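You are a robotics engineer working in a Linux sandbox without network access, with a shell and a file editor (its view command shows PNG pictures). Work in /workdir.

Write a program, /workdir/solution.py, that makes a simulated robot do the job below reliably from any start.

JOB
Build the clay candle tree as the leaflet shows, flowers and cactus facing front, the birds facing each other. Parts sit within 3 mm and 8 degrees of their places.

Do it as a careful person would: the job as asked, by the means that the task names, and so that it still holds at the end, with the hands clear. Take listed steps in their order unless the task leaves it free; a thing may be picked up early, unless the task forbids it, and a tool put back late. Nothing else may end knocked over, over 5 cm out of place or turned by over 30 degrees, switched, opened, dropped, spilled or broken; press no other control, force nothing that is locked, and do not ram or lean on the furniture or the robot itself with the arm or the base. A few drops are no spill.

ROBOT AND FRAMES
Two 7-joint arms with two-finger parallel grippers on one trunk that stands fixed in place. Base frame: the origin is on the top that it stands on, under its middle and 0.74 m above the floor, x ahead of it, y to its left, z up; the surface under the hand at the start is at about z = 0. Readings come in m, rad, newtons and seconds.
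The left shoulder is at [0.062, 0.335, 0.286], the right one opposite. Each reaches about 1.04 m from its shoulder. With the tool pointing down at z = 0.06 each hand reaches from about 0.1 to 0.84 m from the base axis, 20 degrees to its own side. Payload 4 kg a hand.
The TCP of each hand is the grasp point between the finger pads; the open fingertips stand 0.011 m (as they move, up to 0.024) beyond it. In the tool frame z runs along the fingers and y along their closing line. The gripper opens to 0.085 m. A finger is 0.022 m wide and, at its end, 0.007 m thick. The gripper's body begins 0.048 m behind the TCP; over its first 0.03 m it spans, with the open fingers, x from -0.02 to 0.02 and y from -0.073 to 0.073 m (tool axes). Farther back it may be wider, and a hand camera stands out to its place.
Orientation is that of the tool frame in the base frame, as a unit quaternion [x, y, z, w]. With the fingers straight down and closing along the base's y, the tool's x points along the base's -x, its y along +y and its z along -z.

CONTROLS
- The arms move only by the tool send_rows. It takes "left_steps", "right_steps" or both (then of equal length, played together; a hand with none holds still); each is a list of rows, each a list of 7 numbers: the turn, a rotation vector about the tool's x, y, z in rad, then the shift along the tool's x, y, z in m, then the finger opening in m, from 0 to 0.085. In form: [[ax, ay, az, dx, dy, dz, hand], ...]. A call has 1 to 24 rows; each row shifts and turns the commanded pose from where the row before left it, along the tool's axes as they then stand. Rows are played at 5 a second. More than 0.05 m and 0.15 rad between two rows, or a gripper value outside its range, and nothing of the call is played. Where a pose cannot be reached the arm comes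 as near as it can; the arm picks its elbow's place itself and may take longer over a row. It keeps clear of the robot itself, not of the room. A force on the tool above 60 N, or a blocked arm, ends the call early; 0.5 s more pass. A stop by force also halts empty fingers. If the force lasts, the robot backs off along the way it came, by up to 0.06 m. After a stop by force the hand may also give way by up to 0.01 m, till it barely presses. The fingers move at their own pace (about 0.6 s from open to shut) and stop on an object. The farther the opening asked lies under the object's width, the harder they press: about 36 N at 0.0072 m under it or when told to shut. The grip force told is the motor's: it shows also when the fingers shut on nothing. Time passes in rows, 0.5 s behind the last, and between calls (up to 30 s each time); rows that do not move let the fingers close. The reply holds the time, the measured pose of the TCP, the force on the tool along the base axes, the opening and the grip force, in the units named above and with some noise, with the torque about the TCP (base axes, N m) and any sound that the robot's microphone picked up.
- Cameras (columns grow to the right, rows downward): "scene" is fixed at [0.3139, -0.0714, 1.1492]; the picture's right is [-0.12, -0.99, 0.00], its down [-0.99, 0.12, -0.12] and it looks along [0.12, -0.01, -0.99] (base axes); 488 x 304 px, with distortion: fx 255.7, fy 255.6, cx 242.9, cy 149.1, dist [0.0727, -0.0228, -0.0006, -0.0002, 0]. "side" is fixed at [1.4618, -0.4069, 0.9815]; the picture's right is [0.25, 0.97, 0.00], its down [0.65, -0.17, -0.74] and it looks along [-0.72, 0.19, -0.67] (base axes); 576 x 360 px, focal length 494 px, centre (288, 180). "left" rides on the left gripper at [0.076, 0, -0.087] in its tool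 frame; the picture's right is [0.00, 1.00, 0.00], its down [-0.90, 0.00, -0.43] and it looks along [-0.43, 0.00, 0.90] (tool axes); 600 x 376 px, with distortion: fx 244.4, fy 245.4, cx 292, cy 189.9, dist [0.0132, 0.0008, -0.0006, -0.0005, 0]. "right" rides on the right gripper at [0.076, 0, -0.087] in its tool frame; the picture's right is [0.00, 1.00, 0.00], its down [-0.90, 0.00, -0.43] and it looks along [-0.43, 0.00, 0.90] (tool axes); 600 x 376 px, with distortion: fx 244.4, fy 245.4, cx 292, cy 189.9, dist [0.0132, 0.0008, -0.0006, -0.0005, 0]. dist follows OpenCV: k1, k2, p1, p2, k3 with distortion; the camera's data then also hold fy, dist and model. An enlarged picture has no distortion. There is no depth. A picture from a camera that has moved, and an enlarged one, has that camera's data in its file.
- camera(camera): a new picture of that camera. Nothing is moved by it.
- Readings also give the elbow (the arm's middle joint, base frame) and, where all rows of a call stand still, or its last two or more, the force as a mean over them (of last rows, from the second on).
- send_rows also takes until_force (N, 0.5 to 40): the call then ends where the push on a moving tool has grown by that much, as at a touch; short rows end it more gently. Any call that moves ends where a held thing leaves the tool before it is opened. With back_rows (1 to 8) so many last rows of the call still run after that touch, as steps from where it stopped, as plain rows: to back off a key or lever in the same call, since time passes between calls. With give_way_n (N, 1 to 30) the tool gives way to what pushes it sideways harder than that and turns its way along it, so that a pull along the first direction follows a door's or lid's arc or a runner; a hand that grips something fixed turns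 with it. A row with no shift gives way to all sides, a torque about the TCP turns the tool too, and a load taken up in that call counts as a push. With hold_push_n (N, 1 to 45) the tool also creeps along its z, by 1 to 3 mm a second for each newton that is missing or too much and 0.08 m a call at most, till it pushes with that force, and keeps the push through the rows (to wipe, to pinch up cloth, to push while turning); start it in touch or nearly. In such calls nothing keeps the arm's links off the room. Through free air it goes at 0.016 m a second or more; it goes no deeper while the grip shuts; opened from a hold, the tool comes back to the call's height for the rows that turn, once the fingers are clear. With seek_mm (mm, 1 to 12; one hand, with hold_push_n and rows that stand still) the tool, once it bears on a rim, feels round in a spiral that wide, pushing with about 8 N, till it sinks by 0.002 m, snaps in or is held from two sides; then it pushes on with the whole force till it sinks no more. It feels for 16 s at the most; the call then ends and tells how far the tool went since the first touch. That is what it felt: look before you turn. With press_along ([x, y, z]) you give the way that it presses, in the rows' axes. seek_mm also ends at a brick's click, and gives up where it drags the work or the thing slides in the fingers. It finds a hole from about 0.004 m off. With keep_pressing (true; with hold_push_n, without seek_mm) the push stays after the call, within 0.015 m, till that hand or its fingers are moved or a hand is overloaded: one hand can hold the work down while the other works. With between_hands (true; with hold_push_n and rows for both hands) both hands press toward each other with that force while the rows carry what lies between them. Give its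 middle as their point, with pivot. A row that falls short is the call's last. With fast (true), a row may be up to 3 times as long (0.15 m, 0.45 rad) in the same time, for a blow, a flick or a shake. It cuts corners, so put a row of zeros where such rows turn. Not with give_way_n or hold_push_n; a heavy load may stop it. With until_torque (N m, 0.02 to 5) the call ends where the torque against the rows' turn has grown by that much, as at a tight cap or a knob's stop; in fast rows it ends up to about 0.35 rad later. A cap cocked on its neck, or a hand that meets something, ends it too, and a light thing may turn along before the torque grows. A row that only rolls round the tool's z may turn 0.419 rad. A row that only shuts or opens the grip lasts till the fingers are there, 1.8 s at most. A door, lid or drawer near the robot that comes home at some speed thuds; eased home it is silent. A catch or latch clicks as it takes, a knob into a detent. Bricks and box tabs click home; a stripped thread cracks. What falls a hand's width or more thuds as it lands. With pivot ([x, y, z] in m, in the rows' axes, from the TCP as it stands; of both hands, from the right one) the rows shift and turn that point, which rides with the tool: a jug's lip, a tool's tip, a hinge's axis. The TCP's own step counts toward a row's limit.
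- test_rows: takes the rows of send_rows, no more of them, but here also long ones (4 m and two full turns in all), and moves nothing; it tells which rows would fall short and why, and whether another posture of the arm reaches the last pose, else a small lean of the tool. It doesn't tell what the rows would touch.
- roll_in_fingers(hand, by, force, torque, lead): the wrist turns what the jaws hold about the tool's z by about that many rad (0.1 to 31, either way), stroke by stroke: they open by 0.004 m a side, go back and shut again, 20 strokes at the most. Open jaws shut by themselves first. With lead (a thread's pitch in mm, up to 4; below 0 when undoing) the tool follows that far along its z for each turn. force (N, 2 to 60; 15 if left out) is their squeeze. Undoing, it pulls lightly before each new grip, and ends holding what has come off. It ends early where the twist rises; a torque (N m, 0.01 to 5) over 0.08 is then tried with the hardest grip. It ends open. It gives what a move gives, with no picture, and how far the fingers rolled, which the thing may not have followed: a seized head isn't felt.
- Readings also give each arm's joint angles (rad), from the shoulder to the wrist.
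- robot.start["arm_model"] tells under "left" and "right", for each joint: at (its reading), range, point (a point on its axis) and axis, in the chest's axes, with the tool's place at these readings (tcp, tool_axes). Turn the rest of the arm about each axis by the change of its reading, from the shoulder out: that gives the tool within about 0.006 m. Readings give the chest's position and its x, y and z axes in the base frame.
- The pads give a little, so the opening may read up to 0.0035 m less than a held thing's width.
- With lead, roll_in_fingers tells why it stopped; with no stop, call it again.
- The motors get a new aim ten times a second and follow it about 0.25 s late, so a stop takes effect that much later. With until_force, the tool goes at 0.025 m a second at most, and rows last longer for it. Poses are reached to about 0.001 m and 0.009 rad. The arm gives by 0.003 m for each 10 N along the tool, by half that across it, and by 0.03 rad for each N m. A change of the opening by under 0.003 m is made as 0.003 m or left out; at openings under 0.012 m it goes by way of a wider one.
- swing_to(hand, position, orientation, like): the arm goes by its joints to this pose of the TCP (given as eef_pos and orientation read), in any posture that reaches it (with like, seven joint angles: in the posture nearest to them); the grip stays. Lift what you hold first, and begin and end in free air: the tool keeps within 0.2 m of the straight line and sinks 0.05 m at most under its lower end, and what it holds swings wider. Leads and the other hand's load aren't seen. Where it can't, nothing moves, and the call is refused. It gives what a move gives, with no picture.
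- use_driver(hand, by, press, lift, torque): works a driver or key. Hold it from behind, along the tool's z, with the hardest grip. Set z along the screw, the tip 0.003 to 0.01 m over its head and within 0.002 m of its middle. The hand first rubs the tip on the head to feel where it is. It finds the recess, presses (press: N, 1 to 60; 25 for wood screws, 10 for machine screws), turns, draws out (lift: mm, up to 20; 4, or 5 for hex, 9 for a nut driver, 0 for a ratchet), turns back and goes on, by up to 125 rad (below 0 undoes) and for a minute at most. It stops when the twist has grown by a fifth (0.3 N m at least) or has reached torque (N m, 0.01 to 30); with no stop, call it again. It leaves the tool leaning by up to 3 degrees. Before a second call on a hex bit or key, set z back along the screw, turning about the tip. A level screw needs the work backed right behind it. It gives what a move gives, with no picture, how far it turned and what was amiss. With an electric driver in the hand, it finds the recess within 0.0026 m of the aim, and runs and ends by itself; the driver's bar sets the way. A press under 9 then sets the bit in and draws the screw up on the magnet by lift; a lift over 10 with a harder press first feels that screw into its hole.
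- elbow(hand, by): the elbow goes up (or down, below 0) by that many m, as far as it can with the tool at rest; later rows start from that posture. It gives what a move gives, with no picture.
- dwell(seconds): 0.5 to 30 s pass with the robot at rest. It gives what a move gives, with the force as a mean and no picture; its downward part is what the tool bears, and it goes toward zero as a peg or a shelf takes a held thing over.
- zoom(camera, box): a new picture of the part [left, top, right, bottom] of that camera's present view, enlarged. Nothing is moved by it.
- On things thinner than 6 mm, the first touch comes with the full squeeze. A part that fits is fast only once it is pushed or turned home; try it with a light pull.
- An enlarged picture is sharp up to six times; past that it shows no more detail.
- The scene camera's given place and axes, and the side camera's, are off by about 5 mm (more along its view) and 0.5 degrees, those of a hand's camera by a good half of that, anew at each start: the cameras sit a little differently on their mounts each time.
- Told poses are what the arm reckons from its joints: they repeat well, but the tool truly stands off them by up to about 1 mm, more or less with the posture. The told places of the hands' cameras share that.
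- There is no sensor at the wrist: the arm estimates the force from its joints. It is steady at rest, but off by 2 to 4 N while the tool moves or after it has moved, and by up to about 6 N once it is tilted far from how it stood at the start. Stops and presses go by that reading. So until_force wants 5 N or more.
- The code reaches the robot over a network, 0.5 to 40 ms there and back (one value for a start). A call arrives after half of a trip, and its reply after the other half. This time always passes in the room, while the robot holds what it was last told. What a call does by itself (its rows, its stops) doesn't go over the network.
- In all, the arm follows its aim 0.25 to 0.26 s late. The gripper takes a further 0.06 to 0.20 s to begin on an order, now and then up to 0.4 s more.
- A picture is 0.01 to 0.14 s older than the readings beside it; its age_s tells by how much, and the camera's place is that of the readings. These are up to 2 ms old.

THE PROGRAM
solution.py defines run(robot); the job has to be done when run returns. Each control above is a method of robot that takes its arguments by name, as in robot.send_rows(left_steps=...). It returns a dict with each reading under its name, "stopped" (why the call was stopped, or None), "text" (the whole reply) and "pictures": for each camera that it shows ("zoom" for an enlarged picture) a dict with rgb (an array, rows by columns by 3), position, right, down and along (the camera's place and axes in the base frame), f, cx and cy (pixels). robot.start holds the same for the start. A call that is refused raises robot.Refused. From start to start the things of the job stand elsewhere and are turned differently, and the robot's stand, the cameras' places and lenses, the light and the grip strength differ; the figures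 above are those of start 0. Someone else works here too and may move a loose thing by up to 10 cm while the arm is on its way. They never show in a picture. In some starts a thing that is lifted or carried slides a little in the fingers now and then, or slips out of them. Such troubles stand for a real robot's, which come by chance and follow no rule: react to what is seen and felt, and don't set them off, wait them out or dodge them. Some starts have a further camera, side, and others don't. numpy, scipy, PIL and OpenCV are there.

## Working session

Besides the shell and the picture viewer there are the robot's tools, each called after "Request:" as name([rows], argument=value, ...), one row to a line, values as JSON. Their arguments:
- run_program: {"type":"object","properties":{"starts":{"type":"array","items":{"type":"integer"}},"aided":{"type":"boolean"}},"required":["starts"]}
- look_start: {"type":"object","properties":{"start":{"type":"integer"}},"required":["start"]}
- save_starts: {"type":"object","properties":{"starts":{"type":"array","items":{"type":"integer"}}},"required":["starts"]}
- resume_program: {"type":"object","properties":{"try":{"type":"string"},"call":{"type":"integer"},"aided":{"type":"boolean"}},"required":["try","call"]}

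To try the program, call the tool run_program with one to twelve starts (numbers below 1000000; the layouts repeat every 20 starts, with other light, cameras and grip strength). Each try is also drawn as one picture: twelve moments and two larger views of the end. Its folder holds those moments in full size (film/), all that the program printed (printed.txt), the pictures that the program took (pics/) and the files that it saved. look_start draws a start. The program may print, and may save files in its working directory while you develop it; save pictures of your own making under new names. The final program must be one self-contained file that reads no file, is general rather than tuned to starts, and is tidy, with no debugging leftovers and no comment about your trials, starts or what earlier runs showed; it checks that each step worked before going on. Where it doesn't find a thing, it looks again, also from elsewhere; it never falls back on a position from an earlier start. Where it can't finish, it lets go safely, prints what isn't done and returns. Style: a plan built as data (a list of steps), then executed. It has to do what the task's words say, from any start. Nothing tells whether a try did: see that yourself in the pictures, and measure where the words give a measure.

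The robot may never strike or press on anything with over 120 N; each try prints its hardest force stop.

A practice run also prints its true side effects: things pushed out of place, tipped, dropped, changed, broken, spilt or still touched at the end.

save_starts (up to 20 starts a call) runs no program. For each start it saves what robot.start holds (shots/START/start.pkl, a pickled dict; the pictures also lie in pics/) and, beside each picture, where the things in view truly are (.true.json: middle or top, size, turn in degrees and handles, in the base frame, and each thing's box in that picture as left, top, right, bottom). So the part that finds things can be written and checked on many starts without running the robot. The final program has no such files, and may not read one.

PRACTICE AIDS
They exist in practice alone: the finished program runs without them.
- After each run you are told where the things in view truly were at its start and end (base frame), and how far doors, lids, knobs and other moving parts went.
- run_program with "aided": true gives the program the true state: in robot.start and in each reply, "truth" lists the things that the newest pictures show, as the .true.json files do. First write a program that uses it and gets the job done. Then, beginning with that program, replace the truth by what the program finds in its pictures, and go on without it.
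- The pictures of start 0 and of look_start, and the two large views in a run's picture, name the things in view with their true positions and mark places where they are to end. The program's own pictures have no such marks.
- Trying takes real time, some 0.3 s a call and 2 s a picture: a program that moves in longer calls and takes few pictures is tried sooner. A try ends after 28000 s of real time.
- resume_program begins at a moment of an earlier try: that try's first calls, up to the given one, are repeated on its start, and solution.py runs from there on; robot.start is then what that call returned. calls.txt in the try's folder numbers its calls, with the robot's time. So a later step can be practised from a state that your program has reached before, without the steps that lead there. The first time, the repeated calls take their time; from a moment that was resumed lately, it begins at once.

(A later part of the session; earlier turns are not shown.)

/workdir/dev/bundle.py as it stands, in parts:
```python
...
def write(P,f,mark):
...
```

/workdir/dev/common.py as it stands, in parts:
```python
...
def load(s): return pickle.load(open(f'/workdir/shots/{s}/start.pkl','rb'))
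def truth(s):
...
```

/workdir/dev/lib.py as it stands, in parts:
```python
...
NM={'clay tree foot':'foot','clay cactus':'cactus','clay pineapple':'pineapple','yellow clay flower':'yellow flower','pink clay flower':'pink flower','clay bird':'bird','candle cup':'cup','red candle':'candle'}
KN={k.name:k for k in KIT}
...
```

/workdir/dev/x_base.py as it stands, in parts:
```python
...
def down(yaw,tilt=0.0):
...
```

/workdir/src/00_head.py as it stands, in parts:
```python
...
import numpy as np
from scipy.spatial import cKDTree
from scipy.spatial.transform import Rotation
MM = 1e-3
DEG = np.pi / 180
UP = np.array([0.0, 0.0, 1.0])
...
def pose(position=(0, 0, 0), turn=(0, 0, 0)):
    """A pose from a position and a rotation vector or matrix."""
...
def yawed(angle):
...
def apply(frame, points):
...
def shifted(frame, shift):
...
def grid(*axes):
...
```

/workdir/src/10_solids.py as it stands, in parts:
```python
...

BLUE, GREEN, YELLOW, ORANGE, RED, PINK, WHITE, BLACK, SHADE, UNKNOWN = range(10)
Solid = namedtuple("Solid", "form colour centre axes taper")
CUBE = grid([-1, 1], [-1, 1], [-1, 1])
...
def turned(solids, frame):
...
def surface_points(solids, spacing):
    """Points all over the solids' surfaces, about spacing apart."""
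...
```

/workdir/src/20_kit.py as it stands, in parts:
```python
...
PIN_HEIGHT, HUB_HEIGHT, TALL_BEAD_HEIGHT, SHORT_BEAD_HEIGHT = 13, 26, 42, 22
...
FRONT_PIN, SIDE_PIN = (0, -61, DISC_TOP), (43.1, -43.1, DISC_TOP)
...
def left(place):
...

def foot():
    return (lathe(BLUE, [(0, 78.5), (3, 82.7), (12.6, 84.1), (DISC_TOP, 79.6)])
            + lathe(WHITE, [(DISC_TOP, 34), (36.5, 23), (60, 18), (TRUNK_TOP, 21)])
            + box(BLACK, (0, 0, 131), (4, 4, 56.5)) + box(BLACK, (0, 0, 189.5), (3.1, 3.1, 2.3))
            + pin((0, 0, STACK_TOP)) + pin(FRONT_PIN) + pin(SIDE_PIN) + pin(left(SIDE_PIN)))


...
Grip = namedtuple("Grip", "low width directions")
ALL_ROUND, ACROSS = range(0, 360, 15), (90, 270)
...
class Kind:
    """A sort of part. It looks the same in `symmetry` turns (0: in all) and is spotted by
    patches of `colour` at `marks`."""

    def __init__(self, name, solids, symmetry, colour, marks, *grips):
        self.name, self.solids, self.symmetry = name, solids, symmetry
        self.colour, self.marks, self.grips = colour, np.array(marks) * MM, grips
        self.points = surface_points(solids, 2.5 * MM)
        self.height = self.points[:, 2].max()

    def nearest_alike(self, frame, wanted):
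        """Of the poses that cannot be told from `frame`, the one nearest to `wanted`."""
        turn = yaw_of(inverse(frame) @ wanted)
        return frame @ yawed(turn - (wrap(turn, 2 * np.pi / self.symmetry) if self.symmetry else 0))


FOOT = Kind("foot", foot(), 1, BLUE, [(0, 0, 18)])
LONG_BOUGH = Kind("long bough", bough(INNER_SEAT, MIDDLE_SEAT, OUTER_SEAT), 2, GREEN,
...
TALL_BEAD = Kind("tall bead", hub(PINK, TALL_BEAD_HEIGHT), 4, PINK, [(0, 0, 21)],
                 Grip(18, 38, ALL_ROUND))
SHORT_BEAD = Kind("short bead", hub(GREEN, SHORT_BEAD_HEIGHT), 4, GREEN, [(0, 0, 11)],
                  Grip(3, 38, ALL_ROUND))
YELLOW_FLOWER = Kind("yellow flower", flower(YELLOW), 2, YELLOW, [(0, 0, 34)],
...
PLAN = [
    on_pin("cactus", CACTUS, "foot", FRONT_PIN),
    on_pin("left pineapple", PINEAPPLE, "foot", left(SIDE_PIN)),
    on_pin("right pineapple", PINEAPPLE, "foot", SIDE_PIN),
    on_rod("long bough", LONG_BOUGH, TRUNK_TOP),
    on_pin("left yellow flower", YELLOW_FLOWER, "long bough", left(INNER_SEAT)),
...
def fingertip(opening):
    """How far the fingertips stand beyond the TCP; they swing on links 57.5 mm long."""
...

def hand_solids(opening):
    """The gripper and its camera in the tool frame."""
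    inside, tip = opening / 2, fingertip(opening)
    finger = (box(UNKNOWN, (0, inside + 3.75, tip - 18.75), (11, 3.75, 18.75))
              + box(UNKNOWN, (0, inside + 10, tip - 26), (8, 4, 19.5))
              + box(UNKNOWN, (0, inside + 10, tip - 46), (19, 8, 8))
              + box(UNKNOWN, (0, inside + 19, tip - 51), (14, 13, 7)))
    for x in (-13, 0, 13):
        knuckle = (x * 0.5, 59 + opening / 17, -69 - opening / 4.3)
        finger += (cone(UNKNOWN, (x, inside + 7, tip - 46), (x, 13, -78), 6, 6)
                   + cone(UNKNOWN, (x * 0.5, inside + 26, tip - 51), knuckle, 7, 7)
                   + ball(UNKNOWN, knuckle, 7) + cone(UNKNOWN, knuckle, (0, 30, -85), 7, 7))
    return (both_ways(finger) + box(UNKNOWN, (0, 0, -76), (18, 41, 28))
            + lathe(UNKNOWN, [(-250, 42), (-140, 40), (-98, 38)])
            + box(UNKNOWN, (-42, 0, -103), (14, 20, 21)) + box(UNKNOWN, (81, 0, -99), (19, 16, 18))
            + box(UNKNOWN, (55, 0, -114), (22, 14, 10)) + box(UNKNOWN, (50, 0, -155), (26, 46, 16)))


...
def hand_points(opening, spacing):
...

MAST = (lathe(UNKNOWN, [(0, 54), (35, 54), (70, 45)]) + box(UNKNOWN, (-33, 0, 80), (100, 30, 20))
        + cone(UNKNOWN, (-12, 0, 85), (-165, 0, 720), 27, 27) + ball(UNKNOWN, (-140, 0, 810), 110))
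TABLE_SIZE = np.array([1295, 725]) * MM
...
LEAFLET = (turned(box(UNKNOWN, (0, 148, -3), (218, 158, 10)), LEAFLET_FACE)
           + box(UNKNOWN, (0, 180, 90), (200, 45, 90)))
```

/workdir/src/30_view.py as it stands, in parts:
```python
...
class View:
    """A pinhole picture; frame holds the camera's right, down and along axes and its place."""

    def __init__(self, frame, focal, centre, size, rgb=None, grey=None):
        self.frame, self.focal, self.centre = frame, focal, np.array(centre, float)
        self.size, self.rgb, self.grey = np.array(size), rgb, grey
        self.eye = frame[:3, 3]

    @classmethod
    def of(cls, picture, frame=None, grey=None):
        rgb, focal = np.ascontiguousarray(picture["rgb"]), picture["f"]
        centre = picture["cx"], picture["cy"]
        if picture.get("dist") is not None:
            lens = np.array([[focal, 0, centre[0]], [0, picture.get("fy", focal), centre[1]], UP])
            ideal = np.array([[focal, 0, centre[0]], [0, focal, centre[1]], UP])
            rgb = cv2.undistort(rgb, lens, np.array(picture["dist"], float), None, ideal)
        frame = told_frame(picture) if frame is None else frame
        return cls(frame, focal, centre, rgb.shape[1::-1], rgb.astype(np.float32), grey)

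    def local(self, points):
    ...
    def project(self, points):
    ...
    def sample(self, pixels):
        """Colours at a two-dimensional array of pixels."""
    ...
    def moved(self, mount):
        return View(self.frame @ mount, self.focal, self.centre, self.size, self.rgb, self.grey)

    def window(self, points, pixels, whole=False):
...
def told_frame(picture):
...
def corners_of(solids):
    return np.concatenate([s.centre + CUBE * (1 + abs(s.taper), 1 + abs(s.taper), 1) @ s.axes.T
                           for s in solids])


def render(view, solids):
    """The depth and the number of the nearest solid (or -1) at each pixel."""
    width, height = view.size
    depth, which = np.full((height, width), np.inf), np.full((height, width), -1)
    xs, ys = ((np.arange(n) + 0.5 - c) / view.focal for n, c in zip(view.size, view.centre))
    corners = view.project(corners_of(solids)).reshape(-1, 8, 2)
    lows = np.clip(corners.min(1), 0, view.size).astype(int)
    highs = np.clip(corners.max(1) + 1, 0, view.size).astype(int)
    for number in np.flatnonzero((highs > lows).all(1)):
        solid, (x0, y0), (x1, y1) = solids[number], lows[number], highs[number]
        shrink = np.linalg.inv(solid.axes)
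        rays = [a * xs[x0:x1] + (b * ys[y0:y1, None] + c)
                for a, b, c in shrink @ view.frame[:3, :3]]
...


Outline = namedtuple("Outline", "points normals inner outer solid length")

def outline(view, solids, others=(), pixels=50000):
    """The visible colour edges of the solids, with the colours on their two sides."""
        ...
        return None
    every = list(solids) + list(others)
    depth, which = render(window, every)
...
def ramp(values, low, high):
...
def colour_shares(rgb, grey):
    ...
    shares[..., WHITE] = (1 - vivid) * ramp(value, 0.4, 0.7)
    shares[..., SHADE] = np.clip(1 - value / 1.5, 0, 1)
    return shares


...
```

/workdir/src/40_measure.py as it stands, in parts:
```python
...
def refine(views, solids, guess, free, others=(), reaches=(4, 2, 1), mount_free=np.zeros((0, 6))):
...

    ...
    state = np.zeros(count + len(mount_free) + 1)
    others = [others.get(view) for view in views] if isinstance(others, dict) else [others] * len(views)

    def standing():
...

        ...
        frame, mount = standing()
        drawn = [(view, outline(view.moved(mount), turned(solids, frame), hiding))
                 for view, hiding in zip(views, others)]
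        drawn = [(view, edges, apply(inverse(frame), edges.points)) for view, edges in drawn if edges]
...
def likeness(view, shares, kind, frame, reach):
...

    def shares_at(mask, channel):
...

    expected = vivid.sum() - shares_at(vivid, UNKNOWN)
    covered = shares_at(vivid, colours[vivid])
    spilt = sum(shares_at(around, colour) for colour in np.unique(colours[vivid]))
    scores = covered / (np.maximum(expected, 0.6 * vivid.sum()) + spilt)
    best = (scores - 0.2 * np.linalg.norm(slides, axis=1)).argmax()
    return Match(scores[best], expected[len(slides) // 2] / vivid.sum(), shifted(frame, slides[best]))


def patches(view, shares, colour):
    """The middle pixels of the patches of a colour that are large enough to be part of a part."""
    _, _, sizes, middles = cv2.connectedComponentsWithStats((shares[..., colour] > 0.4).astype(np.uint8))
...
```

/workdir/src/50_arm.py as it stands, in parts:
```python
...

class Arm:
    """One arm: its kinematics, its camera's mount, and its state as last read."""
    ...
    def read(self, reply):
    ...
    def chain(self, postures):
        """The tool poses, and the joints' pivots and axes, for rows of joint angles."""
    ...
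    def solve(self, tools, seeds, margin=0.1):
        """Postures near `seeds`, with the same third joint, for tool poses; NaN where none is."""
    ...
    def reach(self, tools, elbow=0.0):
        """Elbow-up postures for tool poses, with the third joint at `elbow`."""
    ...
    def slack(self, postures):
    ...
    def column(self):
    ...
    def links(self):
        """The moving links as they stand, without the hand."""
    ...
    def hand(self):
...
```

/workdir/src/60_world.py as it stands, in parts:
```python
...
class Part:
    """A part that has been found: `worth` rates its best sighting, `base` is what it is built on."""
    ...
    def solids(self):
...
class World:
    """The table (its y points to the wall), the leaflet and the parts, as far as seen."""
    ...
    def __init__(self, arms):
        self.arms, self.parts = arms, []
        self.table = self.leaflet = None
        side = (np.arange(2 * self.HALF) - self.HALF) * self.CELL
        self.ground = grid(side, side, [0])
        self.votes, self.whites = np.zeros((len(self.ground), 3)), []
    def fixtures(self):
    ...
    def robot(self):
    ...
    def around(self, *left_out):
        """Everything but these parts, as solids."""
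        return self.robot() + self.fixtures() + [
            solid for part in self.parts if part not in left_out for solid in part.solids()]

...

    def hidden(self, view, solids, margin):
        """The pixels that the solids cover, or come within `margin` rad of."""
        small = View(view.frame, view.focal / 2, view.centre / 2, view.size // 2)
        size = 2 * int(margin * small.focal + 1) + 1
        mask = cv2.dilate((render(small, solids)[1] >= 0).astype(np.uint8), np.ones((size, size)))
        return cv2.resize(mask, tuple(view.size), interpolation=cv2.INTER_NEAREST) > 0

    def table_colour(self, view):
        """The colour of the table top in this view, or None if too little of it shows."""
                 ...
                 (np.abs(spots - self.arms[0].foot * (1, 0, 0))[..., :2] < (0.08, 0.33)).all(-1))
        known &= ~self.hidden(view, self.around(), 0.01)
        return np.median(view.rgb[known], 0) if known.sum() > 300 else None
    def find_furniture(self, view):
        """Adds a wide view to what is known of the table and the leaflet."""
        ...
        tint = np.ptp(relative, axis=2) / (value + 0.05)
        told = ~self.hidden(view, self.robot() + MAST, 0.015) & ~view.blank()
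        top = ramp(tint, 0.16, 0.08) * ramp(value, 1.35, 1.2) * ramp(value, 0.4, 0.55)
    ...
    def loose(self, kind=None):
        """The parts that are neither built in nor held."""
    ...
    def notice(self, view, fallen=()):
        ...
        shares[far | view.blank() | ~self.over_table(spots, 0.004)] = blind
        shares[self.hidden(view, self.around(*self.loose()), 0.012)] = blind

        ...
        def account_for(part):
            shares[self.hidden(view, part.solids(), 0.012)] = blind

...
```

View /workdir/dev/m1.png

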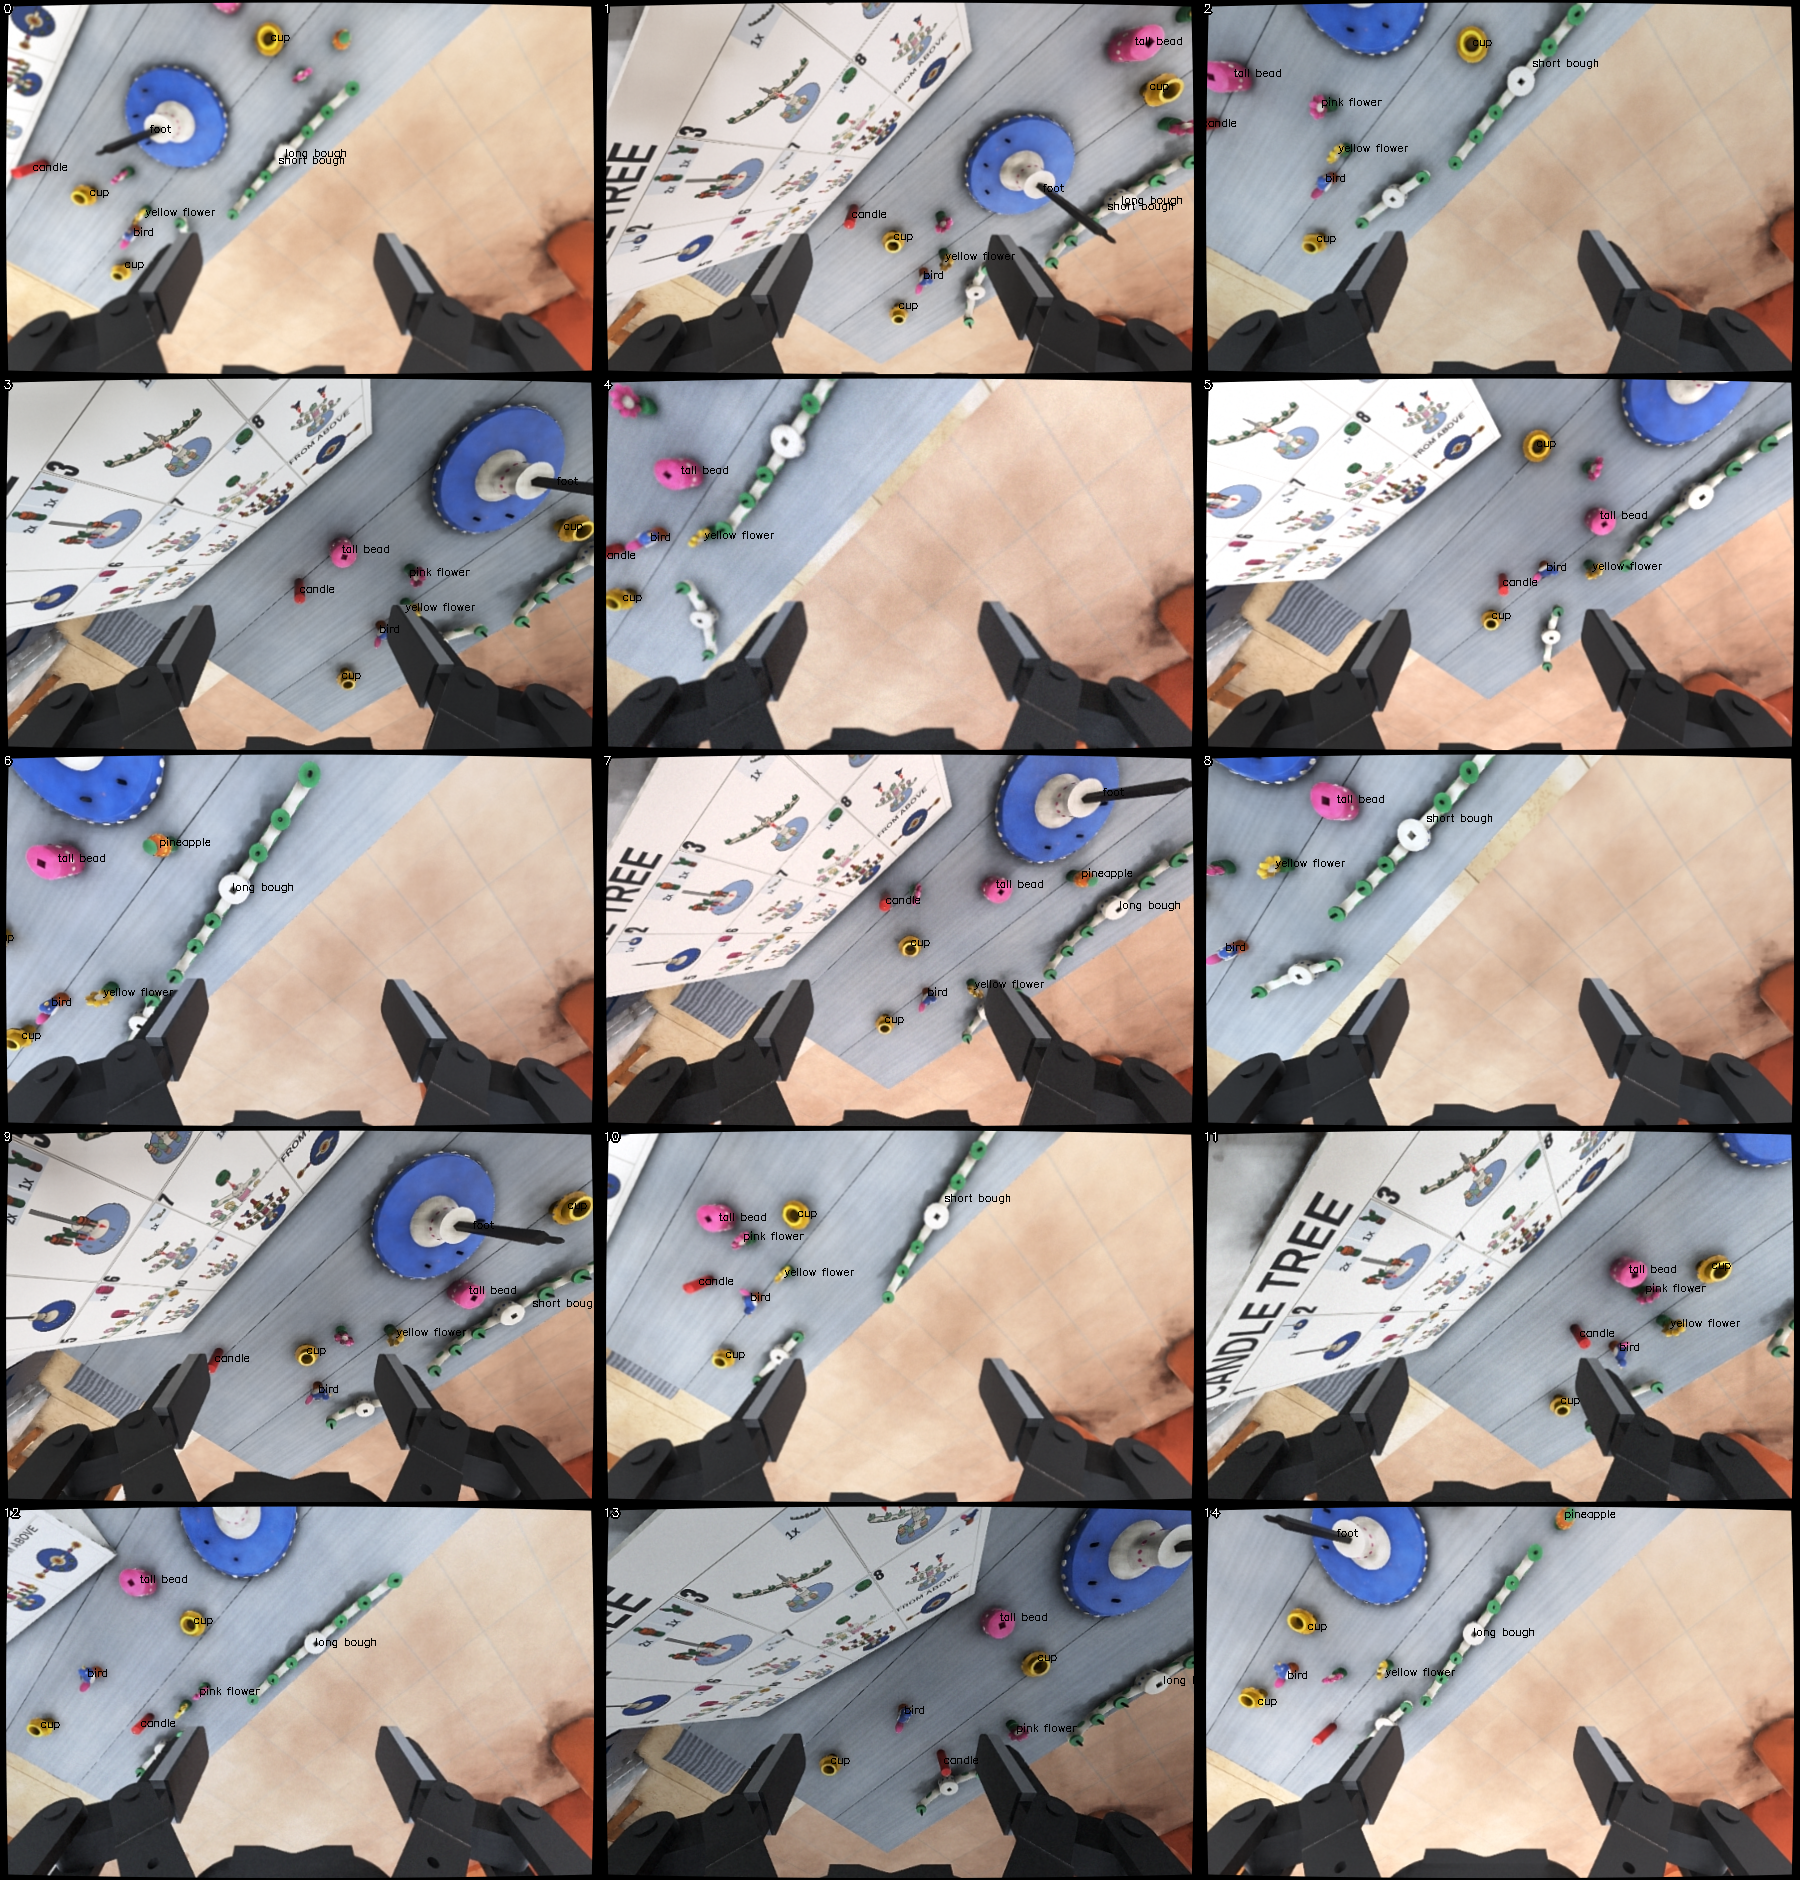

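```bash
cd /workdir && python - <<'E'
import re
def sub(f,a,b):
    s=open(f).read();assert a in s,(f,a);open(f,'w').write(s.replace(a,b))
sub('src/10_solids.py','BLUE, GREEN, YELLOW, ORANGE, RED, PINK, WHITE, BLACK, SHADE, UNKNOWN = range(10)','BLUE, GREEN, YELLOW, ORANGE, RED, PINK, WHITE, BLACK, SHADE, LIGHT, UNKNOWN = range(11)')
sub('src/30_view.py','''    shares[..., SHADE] = np.clip(1 - value / 1.5, 0, 1)
''','''    shares[..., SHADE] = np.clip(1 - value / 1.5, 0, 1)
    shares[..., LIGHT] = (1 - vivid) * ramp(value, 0.95, 1.2)
''')
sub('src/30_view.py','''    corners = view.project(corners_of(solids)).reshape(-1, 8, 2)
    lows = np.clip(corners.min(1), 0, view.size).astype(int)
    highs = np.clip(corners.max(1) + 1, 0, view.size).astype(int)
    for number in np.flatnonzero((highs > lows).all(1)):''','''    corners = corners_of(solids).reshape(-1, 8, 3)
    pixels, ahead = view.project(corners), view.local(corners)[..., 2].max(1) > 0
    lows = np.clip(pixels.min(1), 0, view.size).astype(int)
    highs = np.clip(pixels.max(1) + 1, 0, view.size).astype(int)
    for number in np.flatnonzero((highs > lows).all(1) & ahead):''')
sub('src/30_view.py','''    return np.concatenate([s.centre + CUBE * (1 + abs(s.taper), 1 + abs(s.taper), 1) @ s.axes.T
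                           for s in solids])''','''    _, _, centres, axes, tapers = map(np.array, zip(*solids))
    cubes = CUBE * (1 + np.abs(tapers)[:, None, None] * (1, 1, 0))
    return (centres[:, None] + cubes @ axes.transpose(0, 2, 1)).reshape(-1, 3)''')
sub('src/30_view.py','''    def __init__(self, frame, focal, centre, size, rgb=None, grey=None):
        self.frame, self.focal, self.centre = frame, focal, np.array(centre, float)
        self.size, self.rgb, self.grey = np.array(size), rgb, grey
        self.eye = frame[:3, 3]
''','''    def __init__(self, frame, focal, centre, size, rgb=None, grey=None, robot=()):
        self.frame, self.focal, self.centre = frame, focal, np.array(centre, float)
        self.size, self.rgb, self.grey, self.robot = np.array(size), rgb, grey, list(robot)
        self.eye = frame[:3, 3]
''')
sub('src/30_view.py','''    """A pinhole picture; frame holds the camera's right, down and along axes and its place."""''','''    """A pinhole picture; frame holds the camera's right, down and along axes and its place.

    `grey` is how the table top comes out in it, and `robot` the robot's solids at the time.
    """''')
sub('src/30_view.py','def of(cls, picture, frame=None, grey=None):','def of(cls, picture, grey=None, robot=()):')
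sub('src/30_view.py','''        frame = told_frame(picture) if frame is None else frame
        return cls(frame, focal, centre, rgb.shape[1::-1], rgb.astype(np.float32), grey)''','''        return cls(told_frame(picture), focal, centre, rgb.shape[1::-1], rgb.astype(np.float32), grey, robot)''')
sub('src/30_view.py','self.size, self.rgb, self.grey)\n','self.size, self.rgb, self.grey, self.robot)\n')
sub('src/30_view.py','every = list(solids) + list(others)','every = list(solids) + list(others) + view.robot')
sub('src/40_measure.py','''    others = [others.get(view) for view in views] if isinstance(others, dict) else [others] * len(views)
''','')
sub('src/40_measure.py','''        drawn = [(view, outline(view.moved(mount), turned(solids, frame), hiding))
                 for view, hiding in zip(views, others)]''','''        drawn = [(view, outline(view.moved(mount), turned(solids, frame), others)) for view in views]''')
sub('src/40_measure.py','''    scores = covered / (np.maximum(expected, 0.6 * vivid.sum()) + spilt)
''','''    scores = covered / (np.maximum(expected, 0.6 * vivid.sum()) + spilt)
    white = colours == WHITE
    if white.sum() > vivid.sum():
        intruding = shares_at(white, kind.colour) / vivid.sum()
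        light = shares_at(white, LIGHT) / (white.sum() - shares_at(white, UNKNOWN) + 1)
        scores = scores * ramp(light, 0, 0.4) + 0.1 - 0.5 * intruding
''')
open('src/40_measure.py','a').write('''

def keyed_turn(views, kind, frame):
    """Turns a part whose outline is round till its dark keys lie on dark spots of the views."""
    frames = [frame @ yawed(turn) for turn in np.arange(-np.pi, np.pi, 2 * DEG) / kind.symmetry]
    keys = np.array([apply(candidate, kind.keys) for candidate in frames])
    return frames[sum(view.sample(view.project(keys)).sum((1, 2)) for view in views).argmin()]
''')
sub('src/20_kit.py','''    patches of `colour` at `marks`."""

    def __init__(self, name, solids, symmetry, colour, marks, *grips):
        self.name, self.solids, self.symmetry = name, solids, symmetry
''','''    patches of `colour` at `marks`. Where its outline is round, dark `keys` show its turn."""

    def __init__(self, name, solids, symmetry, colour, marks, *grips, keys=()):
        self.name, self.solids, self.symmetry, self.keys = name, solids, symmetry, np.array(keys) * MM
''')
sub('src/20_kit.py','''FOOT = Kind("foot", foot(), 1, BLUE, [(0, 0, 18)])''','''FOOT = Kind("foot", foot(), 1, BLUE, [(0, 0, 18)],
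            keys=[at + UP * z for at in (FRONT_PIN, SIDE_PIN, left(SIDE_PIN)) for z in (2, 6, 10)])''')
sub('src/20_kit.py','Grip(18, 38, ALL_ROUND))','Grip(18, 38, ALL_ROUND), keys=hole_corners(TALL_BEAD_HEIGHT))')
sub('src/20_kit.py','Grip(3, 38, ALL_ROUND))','Grip(3, 38, ALL_ROUND), keys=hole_corners(SHORT_BEAD_HEIGHT))')
sub('src/20_kit.py','''def foot():''','''def hole_corners(height):
    return [corner for half in (3.2, 3.7, 4.1) for corner in grid([-half, half], [-half, half], [height])]


def foot():''')
sub('src/60_world.py','''        """Everything but these parts, as solids."""
        return self.robot() + self.fixtures() + [
            solid for part in self.parts if part not in left_out for solid in part.solids()]''','''        """The fixtures and all parts but these, as solids."""
        return self.fixtures() + [s for part in self.parts if part not in left_out for s in part.solids()]''')
sub('src/60_world.py','''        """The pixels that the solids cover, or come within `margin` rad of."""
        small = View(view.frame, view.focal / 2, view.centre / 2, view.size // 2)
        size = 2 * int(margin * small.focal + 1) + 1
        mask = cv2.dilate((render(small, solids)[1] >= 0).astype(np.uint8), np.ones((size, size)))
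        return cv2.resize(mask, tuple(view.size), interpolation=cv2.INTER_NEAREST) > 0
''','')
sub('src/60_world.py','''    def hidden(self, view, solids, margin):

''','')
sub('src/30_view.py','''Outline = namedtuple''','''def covered(view, solids, margin=0.012):
    """The pixels that the solids cover, or come within `margin` rad of."""
    small = View(view.frame, view.focal / 2, view.centre / 2, view.size // 2)
    size = 2 * int(margin * small.focal + 1) + 1
    mask = cv2.dilate((render(small, solids)[1] >= 0).astype(np.uint8), np.ones((size, size)))
    return cv2.resize(mask, tuple(view.size), interpolation=cv2.INTER_NEAREST) > 0


Outline = namedtuple''')
sub('src/60_world.py','self.hidden(view, self.around(), 0.01)','covered(view, view.robot + self.around())')
sub('src/60_world.py','self.hidden(view, self.robot() + MAST, 0.015)','covered(view, view.robot + MAST)')
sub('src/60_world.py','self.hidden(view, self.around(*self.loose()), 0.012)','covered(view, view.robot + self.around(*self.loose()))')
sub('src/60_world.py','self.hidden(view, part.solids(), 0.012)','covered(view, part.solids())')
sub('src/40_measure.py','covered = shares_at','agreeing = shares_at')
sub('src/40_measure.py','scores = covered /','scores = agreeing /')
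sub('src/60_world.py','''        self.table = self.leaflet = None
''','''        self.table = self.leaflet = None
        self.unexplored = 0.25  # up to this height there may be things that are not known yet
''')
E
cat > src/70_paths.py <<'E'


# ---------------------------------------------------------------- finding ways

MAST_POINTS, LEAFLET_POINTS = surface_points(MAST, 6 * MM), surface_points(LEAFLET, 6 * MM)
TRAVEL_ROOM, LINK_ROOM, FINGER_ROOM = 0.022, 0.012, 2.5 * MM
ELBOWS = (0, 0.6, -0.6, 1.1, -1.1)

# Balls that enclose an arm's links: between which two joints, how far along, and the radius.
LINK_BALLS = np.array([(1, 3, share, 0.058) for share in np.linspace(0.42, 0.88, 5)]
                      + [(3, 5, 0, 0.072), (5, 6, 0, 0.06), (5, 6, 0.3, 0.05), (5, 6, 0.55, 0.043)]
                      + [(3, 5, share, 0.055) for share in np.linspace(0.17, 0.85, 5)])


def link_balls(pivots):
    start, end = (pivots[:, LINK_BALLS[:, column].astype(int)] for column in (0, 1))
    return start + (end - start) * LINK_BALLS[:, 2:3]


def effort(postures, others):
    """About how much it takes to swing between postures."""
    change = np.abs(postures - others)
    return change.max(-1) + 0.15 * change.sum(-1)


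class Obstacles:
    """A cloud of points, the table and the wall, to measure the room that is left to an arm."""

    def __init__(self, world, points):
        columns = [surface_points(arm.column(), 6 * MM) for arm in world.arms]
        leaflet = apply(world.leaflet, LEAFLET_POINTS)
        self.tree = cKDTree(np.concatenate([MAST_POINTS, leaflet, *columns, *points]), balanced_tree=False)
        self.level, self.backward = world.unexplored, world.table[:3, 1]
        self.wall = world.table[:3, 3] @ self.backward + TABLE_SIZE[1] / 2 - 0.02

    @classmethod
    def of(cls, world, arm):
        """All that this arm and its load can run into, the other arm included."""
        others = [surface_points(other.links() + other.hand(), 10 * MM)
                  for other in world.arms if other is not arm]
        return cls(world, others + [part.points() for part in world.parts if part is not arm.load])

    def room(self, points, limit):
        near = self.tree.query(points, distance_upper_bound=limit)[0]
        return np.minimum(np.minimum(near, limit), self.wall - points @ self.backward)

    def link_room(self, pivots):
        return (self.room(link_balls(pivots), 0.12) - LINK_BALLS[:, 3]).min(1)

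    def arm_room(self, arm, postures, cloud):
        """The least room around the links, and a cloud of points that moves with the tool."""
        tools, pivots, _ = arm.chain(postures)
        points = cloud @ tools[:, :3, :3].transpose(0, 2, 1) + tools[:, None, :3, 3]
        upper_arm = np.linalg.norm(points[:, ::5, None] - link_balls(pivots)[:, None, :5], axis=3)
        return np.min([self.link_room(pivots), self.room(points, 0.03).min(1),
                       points[..., 2].min(1) - self.level, upper_arm.min((1, 2)) - 0.065], 0)


def route(arm, goal, obstacles):
    """Postures to swing through from where the arm stands to `goal`, or None."""
    cloud = arm.cloud()
    ends = np.array([arm.joints, goal])
    end_rooms = np.minimum(obstacles.arm_room(arm, ends, cloud), TRAVEL_ROOM)
    end_tools = arm.chain(ends)[0]

    def free(postures):
        """Near the two ends, which may be tight, less room is asked for."""
        tools = arm.chain(postures)[0]
        away = np.linalg.norm(tools[:, None, :3, 3] - end_tools[:, :3, 3], axis=2)
        asked = np.minimum((end_rooms - 0.15 * np.abs(end_rooms) - MM + 0.12 * away).min(1), TRAVEL_ROOM)
        return obstacles.arm_room(arm, postures, cloud) > asked

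    def free_between(one, other):
        count = 6 + int(np.abs(other - one) @ (60, 60, 35, 45, 25, 30, 12))
        postures = np.linspace(one, other, count)[1:-1]
        return all(free(postures[start::4]).all() for start in range(4))

    between = np.linspace(*ends, 5)
    tools = arm.chain(between)[0]
    vias = [arm.solve(pose(UP * rise) @ tools, between) for rise in (0.04, 0.09, 0.16, 0.25, 0.35)]
    vias += [np.where((1, 0, 0, 0, 0, 0, 1), between, folded) for folded in FOLDED]
    vias = np.concatenate(vias)
    vias = vias[np.isfinite(vias[:, 0])]
    scattered = np.repeat(vias, 4, 0)
    scattered += np.random.default_rng(0).normal(size=scattered.shape) * (0.4, 0.3, 0.4, 0.3, 0.3, 0.3, 0.6)
    for nodes in (vias, np.r_[vias, scattered[arm.slack(scattered) > 0.1]]):
        nodes = np.r_[ends, nodes[free(nodes)]]
        costs, passed = effort(nodes[:, None], nodes) + 0.35, set()
        for _ in range(500):
            before, path = dijkstra(costs, indices=1, return_predecessors=True)[1], [0]
            while before[path[-1]] >= 0:
                path.append(before[path[-1]])
            if len(path) == 1:
                break
            for a, b in zip(path, path[1:]):
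                if (a, b) not in passed and not free_between(nodes[a], nodes[b]):
                    costs[a, b] = costs[b, a] = 0
                    break
                passed.add((a, b))
            else:
                return nodes[path[1:]]
    return None


def pointing_down(direction, tilt):
    """The tool's turn when it closes along `direction` and leans to its camera's side by `tilt`."""
    return yawed(direction - np.pi / 2) @ pose(turn=(0, np.pi, 0)) @ pose(turn=(0, -tilt, 0))


# The tool's pose in a part's frame. Holds with one key are the same to the part's symmetry.
Hold = namedtuple("Hold", "key tool width cost")
Way = namedtuple("Way", "arm hold tool posture")


@functools.cache
def holds_of(kind):
    holds = []
    for grip, tilt in itertools.product(kind.grips, range(-50, 51, 10)):
        for direction in grip.directions:
            turn = pointing_down(direction * DEG, tilt * DEG)
            past_axis = (14 - 11 * abs(np.sin(tilt * DEG))) / np.cos(tilt * DEG)
            place = UP * (grip.low + 14) + turn[:3, 2] * (past_axis - fingertip(grip.width))
            key = (grip, tilt, direction % (360 // kind.symmetry) if kind.symmetry else 0)
            cost = (tilt / 22) ** 2 + 0.3 * (tilt < 0) + 0.8 * (kind.symmetry == 2 and direction % 90 > 0)
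            holds.append(Hold(key, shifted(turn, place * MM), grip.width, cost))
    return holds


class Site:
    """A part in some pose, and the ways in which a hand can go straight down on it and up again."""

    def __init__(self, world, part, frame, holds, depth=0.0):
        self.frame, self.rooms = frame, {}
        own = apply(frame, part.kind.points)
        self.rise = max(depth + 0.025, np.ptp(own[:, 2]) + 0.02)
        self.points = np.concatenate([own] + [p.points() for p in world.parts if p is not part])
        self.world, self.ways = world, []
        tools = frame @ np.array([hold.tool for hold in holds])
        self.pad_level = min(apply(tool, pad_corners(hold.width))[:, 2].min()
                             for tool, hold in zip(tools, holds))
        beneath = ((self.points[:, 2] < self.pad_level - 0.3 * MM)
                   & (np.linalg.norm(self.points[:, :2] - own[:, :2].mean(0), axis=1) < 0.06))
        self.obstacles = Obstacles(world, [self.points[~beneath]])
        for arm in [arm for arm in world.arms if arm.load is part] or world.arms:
            waiting = np.flatnonzero(tools[:, 2, 2] < -0.45)
            for elbow in ELBOWS:
                waiting = self.try_reaching(arm, holds, tools, waiting, elbow)

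    def try_reaching(self, arm, holds, tools, waiting, elbow):
        """Notes the ways that work with this elbow and returns the holds that are still without."""
        if not len(waiting):
            return waiting
        low = arm.reach(tools[waiting], elbow)
        numbers, low = waiting[np.isfinite(low[:, 0])], low[np.isfinite(low[:, 0])]
        if not len(numbers):
            return waiting
        high = arm.solve(pose(UP * self.rise) @ tools[numbers], low)
        good = effort(low, high) < 1.2
        for postures in (low, np.where(good[:, None], high, low)):
            good &= self.obstacles.link_room(arm.chain(postures)[1]) > LINK_ROOM
        self.ways += [Way(arm, holds[n], tools[n], q) for n, q in zip(numbers[good], high[good])]
        return np.setdiff1d(waiting, numbers[good])

    def room(self, way):
        """The least room that the opened hand has on its way down."""
        if id(way.hold) not in self.rooms:
            points = apply(way.tool, hand_points(way.hold.width + OPENING_PLAY, 3.5))
            room = 0.008 if points[:, 2].min() > max(self.pad_level - 2 * MM, 0.5 * MM) else 0
            for rise in np.linspace(0, self.rise, 2 + int(self.rise / 0.008)):
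                if room > FINGER_ROOM:
                    room = min(room, self.obstacles.room(points + UP * rise, room).min())
            self.rooms[id(way.hold)] = room
        return self.rooms[id(way.hold)]

    def tightness(self, way):
        room = self.room(way)
        return np.inf if room <= FINGER_ROOM else (max(0.0065 - room, 0) / 0.002) ** 2


def strain(way):
    """How poorly a way suits: a hand that leans, and joints near their ends."""
    return way.hold.cost / 2 + 3 * max(0.35 - way.arm.slack(way.posture), 0)


def best_ways(*sites):
    """One way for each site in turn, all with the same arm and hold; or None."""
    options = [(0.0, ())]
    for site in sites:
        alike = {}
        for way in site.ways:
            alike.setdefault((way.arm, way.hold.key), []).append((way, strain(way)))
        options = [(cost + extra + 0.4 * effort(ways[-1].posture if ways else way.arm.joints, way.posture),
                    ways + (way,))
                   for cost, ways in options
                   for way, extra in (alike.get((ways[0].arm, ways[0].hold.key), []) if ways
                                      else itertools.chain(*alike.values()))]
    least, best = np.inf, None
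    for cost, ways in sorted(options, key=lambda option: option[0]):
        for site, way in zip(sites[::-1], ways[::-1]):
            cost += site.tightness(way) if cost < least else 0
        if cost < least:
            least, best = cost, ways
    return best
E
python - <<'E'
def sub(f,a,b):
    s=open('/workdir/'+f).read();assert a in s,(f,a);open('/workdir/'+f,'w').write(s.replace(a,b))
sub('src/00_head.py','from scipy.spatial import cKDTree','from scipy.sparse.csgraph import dijkstra\nfrom scipy.spatial import cKDTree')
sub('src/20_kit.py','''def hand_solids''','''def pad_corners(opening):
    return grid([-11, 11], [-opening / 2, opening / 2], [fingertip(opening)]) * MM


def hand_solids''')
sub('src/20_kit.py','''MAST = (''','''OPENING_PLAY = 13
MAST = (''')
sub('src/50_arm.py','''class Arm:''','''FOLDED = np.array([(0, 0.05, 0, 1.4, 0, 1.7, 0), (0, -0.3, 0, 1.55, 0, 1.85, 0)])


class Arm:''')
open('/workdir/src/50_arm.py','a').write('''
    def cloud(self):
        """Points on the hand and its load, in the tool frame."""
        points = hand_points(5 * round(self.opening / MM / 5), 8)
        return points if self.load is None else np.r_[points, apply(self.in_hand, self.load.kind.points[::3])]
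''')
E
cd dev && cat > t4.py <<'E'
from lib import *
import time
def world_of(s):
    d=load(s);arms=[Arm(h,d) for h in('left','right')];w=World(arms)
    v=View.of(d['pictures']['scene'],robot=w.robot());v.grey=w.table_colour(v);w.find_furniture(v)
    for a in arms:
        u=View.of(d['pictures'][a.side],robot=w.robot());u.grey=w.table_colour(u)
        if u.grey is not None: w.find_furniture(u)
    for t in truth(s):
        k=NM.get(t['name'],t['name'])
        if k in KN: w.parts.append(Part(KN[k],pose([*t['centre'][:2],0])@yawed(t['yaw']*DEG),1))
    w.unexplored=0
    return w
if __name__=='__main__':
  for s in map(int,sys.argv[1:]):
    w=world_of(s);built={'foot':w.loose(FOOT)[0]};t0=time.time();out=[]
    for st in PLAN:
        tg=built[st.base].pose@pose(np.array(st.place)*MM,UP*st.turn*DEG)
        c=w.loose(st.kind)
        if not c: p=Part(st.kind,None,1);res='?';
        else: p=c[0]
        b=Site(w,p,tg,holds_of(p.kind),st.depth*MM)
        ways=best_ways(Site(w,p,p.pose,holds_of(p.kind)),b) if c else None
        if ways is None:
            wb=best_ways(b);wa=best_ways(Site(w,p,p.pose,holds_of(p.kind))) if c else 1
            res=('?' if not c else 'STAGE' if wa else 'NOPICK')+(f':{wb[0].arm.side[0]}{wb[0].hold.key[1]}' if wb else ' NOPLACE')
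        else: res=f'{ways[0].arm.side[0]}{ways[0].hold.key[1]}/{ways[0].hold.key[2]}({b.room(ways[1])*1000:.0f})'
        out.append(''.join(x[0] for x in st.name.split())+'='+res)
        if not c: w.parts.append(p)
        p.pose=tg;p.base=built[st.base];built[st.name]=p
    print(s,round(time.time()-t0),' '.join(out),flush=True)
E
export OMP_NUM_THREADS=1 OPENBLAS_NUM_THREADS=1; (python t4.py $(seq 0 9) > o1.txt 2>&1 & python t4.py $(seq 10 19) > o2.txt 2>&1; wait); cat o1.txt o2.txt
```

```text
0 11 c=r30/75(6) lp=l10/0(7) rp=r10/0(6) lb=l-30/90(6) lyf=r10/90(7) ryf=r10/90(7) lpf=r0/90(7) rpf=r0/90(7) tb=l30/30(7) sb=r0/90(7) sb=r0/60(7) lb=r0/90(6) rb=r10/90(6) tc=r0/0(6) lc=l0/0(6) rc=?:r0 tc=?:r0 lc=?:l0 rc=?:r0
1 10 c=l-30/75(6) lp=r10/0(7) rp=r10/0(6) lb=r-30/90(6) lyf=r10/90(7) ryf=r-10/90(7) lpf=r0/90(7) rpf=r0/105(7) tb=r-30/60(7) sb=r0/90(7) sb=l0/60(7) lb=r0/90(6) rb=r10/270(6) tc=r0/0(6) lc=r0/0(6) rc=?:r0 tc=?:l10 lc=?:r0 rc=?:r0
2 11 c=r-30/105(6) lp=r-10/0(7) rp=l-10/0(7) lb=r-30/90(6) lyf=r10/90(7) ryf=r10/90(7) lpf=r0/90(7) rpf=r-10/90(7) tb=l30/45(7) sb=r10/90(7) sb=r10/60(7) lb=r0/90(6) rb=r0/90(6) tc=r0/0(6) lc=l10/0(6) rc=?:r0 tc=?:l0 lc=?:l0 rc=?:l10
3 10 c=r30/105(6) lp=r10/0(7) rp=?:l10 lb=r-30/90(6) lyf=r10/90(7) ryf=r10/90(7) lpf=r0/90(7) rpf=r0/90(7) tb=r-30/60(7) sb=r0/90(7) sb=r0/15(7) lb=r0/90(6) rb=r10/90(6) tc=r0/0(6) lc=l10/0(6) rc=r0/0(6) tc=?:l0 lc=?:r0 rc=?:l0
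4 10 c=r30/105(6) lp=r10/0(7) rp=r10/0(6) lb=r-30/60(7) lyf=r10/90(7) ryf=l10/90(7) lpf=r20/90(7) rpf=l0/90(7) tb=r-30/30(7) sb=r0/90(7) sb=r0/0(7) lb=r0/90(6) rb=r10/90(6) tc=r0/0(6) lc=r0/0(6) rc=?:l0 tc=?:r0 lc=?:r0 rc=?:r0
5 13 c=r30/105(6) lp=r10/0(7) rp=r10/0(6) lb=r-30/75(6) lyf=r10/90(7) ryf=r10/90(7) lpf=NOPICK:l0 rpf=r-10/90(7) tb=l30/60(7) sb=r0/90(7) sb=r0/60(7) lb=r0/90(6) rb=r10/90(6) tc=r10/0(6) lc=r0/0(6) rc=?:l0 tc=?:l0 lc=?:l0 rc=?:l0
6 11 c=r30/75(6) lp=r0/0(5) rp=r30/0(7) lb=l-30/90(6) lyf=r10/90(7) ryf=l10/105(7) lpf=r0/90(7) rpf=r0/90(7) tb=l30/60(7) sb=r0/90(7) sb=r10/30(7) lb=r-10/90(6) rb=r20/90(6) tc=l0/0(6) lc=r10/0(6) rc=?:l0 tc=?:l0 lc=?:l0 rc=?:l0
7 11 c=l30/105(6) lp=l0/0(5) rp=r10/0(7) lb=r-30/90(6) lyf=l10/90(7) ryf=r10/90(7) lpf=r0/90(7) rpf=r0/105(7) tb=l30/45(7) sb=r0/90(7) sb=l0/15(7) lb=r0/90(6) rb=r0/270(6) tc=r10/0(6) lc=l0/0(6) rc=?:r0 tc=?:r0 lc=?:l0 rc=?:r0
8 10 c=r30/75(6) lp=r0/0(5) rp=l-10/0(7) lb=r-30/90(6) lyf=l10/90(7) ryf=r10/90(7) lpf=l10/90(7) rpf=l0/90(7) tb=r30/45(7) sb=r0/90(7) sb=l0/15(7) lb=r0/90(6) rb=r0/90(6) tc=r0/0(6) lc=r10/0(6) rc=?:l0 tc=?:l0 lc=?:l0 rc=?:l0
9 10 c=l-30/75(6) lp=r0/0(5) rp=l-10/0(7) lb=r-30/90(6) lyf=r10/90(7) ryf=l10/90(7) lpf=r0/90(7) rpf=l0/90(7) tb=r-30/30(7) sb=r0/90(7) sb=l0/75(7) lb=r0/90(6) rb=l10/90(6) tc=r0/0(6) lc=l-10/0(6) rc=?:l0 tc=?:r0 lc=?:r0 rc=?:l10
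10 11 c=l30/105(6) lp=l10/0(7) rp=l-10/0(6) lb=l-30/105(6) lyf=l10/90(7) ryf=l10/90(7) lpf=l0/90(7) rpf=l0/90(7) tb=l-30/45(7) sb=l0/90(7) sb=l0/0(7) lb=l0/90(6) rb=l0/270(6) tc=l20/0(6) lc=l0/0(6) rc=?:r0 tc=?:l0 lc=?:l0 rc=?:l-10
11 12 c=r30/105(6) lp=r10/0(7) rp=l10/0(7) lb=l-30/90(6) lyf=r10/90(7) ryf=l10/90(7) lpf=r10/90(7) rpf=l0/90(7) tb=l-30/15(7) sb=r0/90(7) sb=l-10/75(7) lb=r0/90(6) rb=l0/90(6) tc=l-10/0(6) lc=r0/0(6) rc=?:l0 tc=?:l0 lc=?:l0 rc=?:l0
12 10 c=r30/105(6) lp=r10/0(7) rp=r10/0(6) lb=r40/60(7) lyf=l10/90(7) ryf=STAGE:l10 lpf=r0/90(7) rpf=?:l-10 tb=l-30/60(7) sb=r0/60(7) sb=r0/45(7) lb=r0/90(6) rb=r0/90(6) tc=r0/0(6) lc=l20/0(5) rc=l10/0(6) tc=?:r0 lc=?:r0 rc=?:l-10
13 11 c=l30/105(6) lp=l0/0(5) rp=l10/0(6) lb=r-30/90(6) lyf=r0/105(7) ryf=r10/90(7) lpf=r0/90(7) rpf=r30/90(7) tb=l-30/60(7) sb=r10/90(7) sb=l0/15(7) lb=r0/90(6) rb=r0/90(6) tc=r0/0(6) lc=r0/0(6) rc=?:l10 tc=?:l0 lc=?:l0 rc=?:l10
14 12 c=r30/75(6) lp=r-10/0(7) rp=r10/0(7) lb=r-30/90(6) lyf=r10/105(7) ryf=r10/90(7) lpf=r30/75(6) rpf=r0/90(7) tb=l30/45(7) sb=r0/90(7) sb=r0/0(7) lb=r0/90(6) rb=r0/270(6) tc=l0/0(6) lc=r10/0(6) rc=?:r0 tc=?:l0 lc=?:l0 rc=?:r0
15 11 c=r30/75(6) lp=r30/0(6) rp=r10/0(7) lb=l-30/90(6) lyf=r10/90(7) ryf=r10/90(7) lpf=l-10/90(7) rpf=r0/90(7) tb=r30/60(7) sb=l10/90(7) sb=l0/45(7) lb=r0/90(6) rb=r10/270(6) tc=r0/0(6) lc=l20/0(5) rc=?:l0 tc=?:l0 lc=?:r20 rc=?:l0
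16 10 c=r30/105(6) lp=r10/0(7) rp=l10/0(7) lb=r-30/105(6) lyf=r10/90(7) ryf=r10/90(7) lpf=r0/90(7) rpf=r0/90(7) tb=r-30/15(7) sb=r0/90(7) sb=l0/45(7) lb=r0/90(6) rb=r0/90(6) tc=r0/0(6) lc=l0/0(6) rc=?:l10 tc=?:l10 lc=?:l0 rc=?:r0
17 14 c=r30/105(6) lp=r10/0(7) rp=r10/0(6) lb=r-30/90(6) lyf=r10/90(7) ryf=l-10/90(7) lpf=r0/90(7) rpf=r0/90(7) tb=r30/45(7) sb=r0/90(7) sb=l0/60(7) lb=r0/90(6) rb=r0/270(6) tc=r20/0(6) lc=l20/0(5) rc=?:l0 tc=?:r0 lc=?:r0 rc=?:l0
18 14 c=l-30/105(6) lp=l-10/0(7) rp=l0/0(5) lb=r-30/90(6) lyf=r10/90(7) ryf=l10/75(7) lpf=r40/90(7) rpf=r10/105(7) tb=NOPICK:l30 sb=r0/90(7) sb=r0/75(7) lb=r0/90(6) rb=r0/90(6) tc=l-20/0(6) lc=l0/0(6) rc=?:r0 tc=?:r0 lc=?:l0 rc=?:r0
19 12 c=l30/75(6) lp=r10/0(7) rp=r10/0(6) lb=r-30/90(6) lyf=l10/90(7) ryf=r10/75(7) lpf=r0/90(7) rpf=l0/90(7) tb=l30/75(7) sb=r0/90(7) sb=l-10/15(7) lb=r0/90(6) rb=r10/270(6) tc=r0/0(6) lc=r0/0(6) rc=?:r20 tc=?:l0 lc=?:l0 rc=?:r20
```

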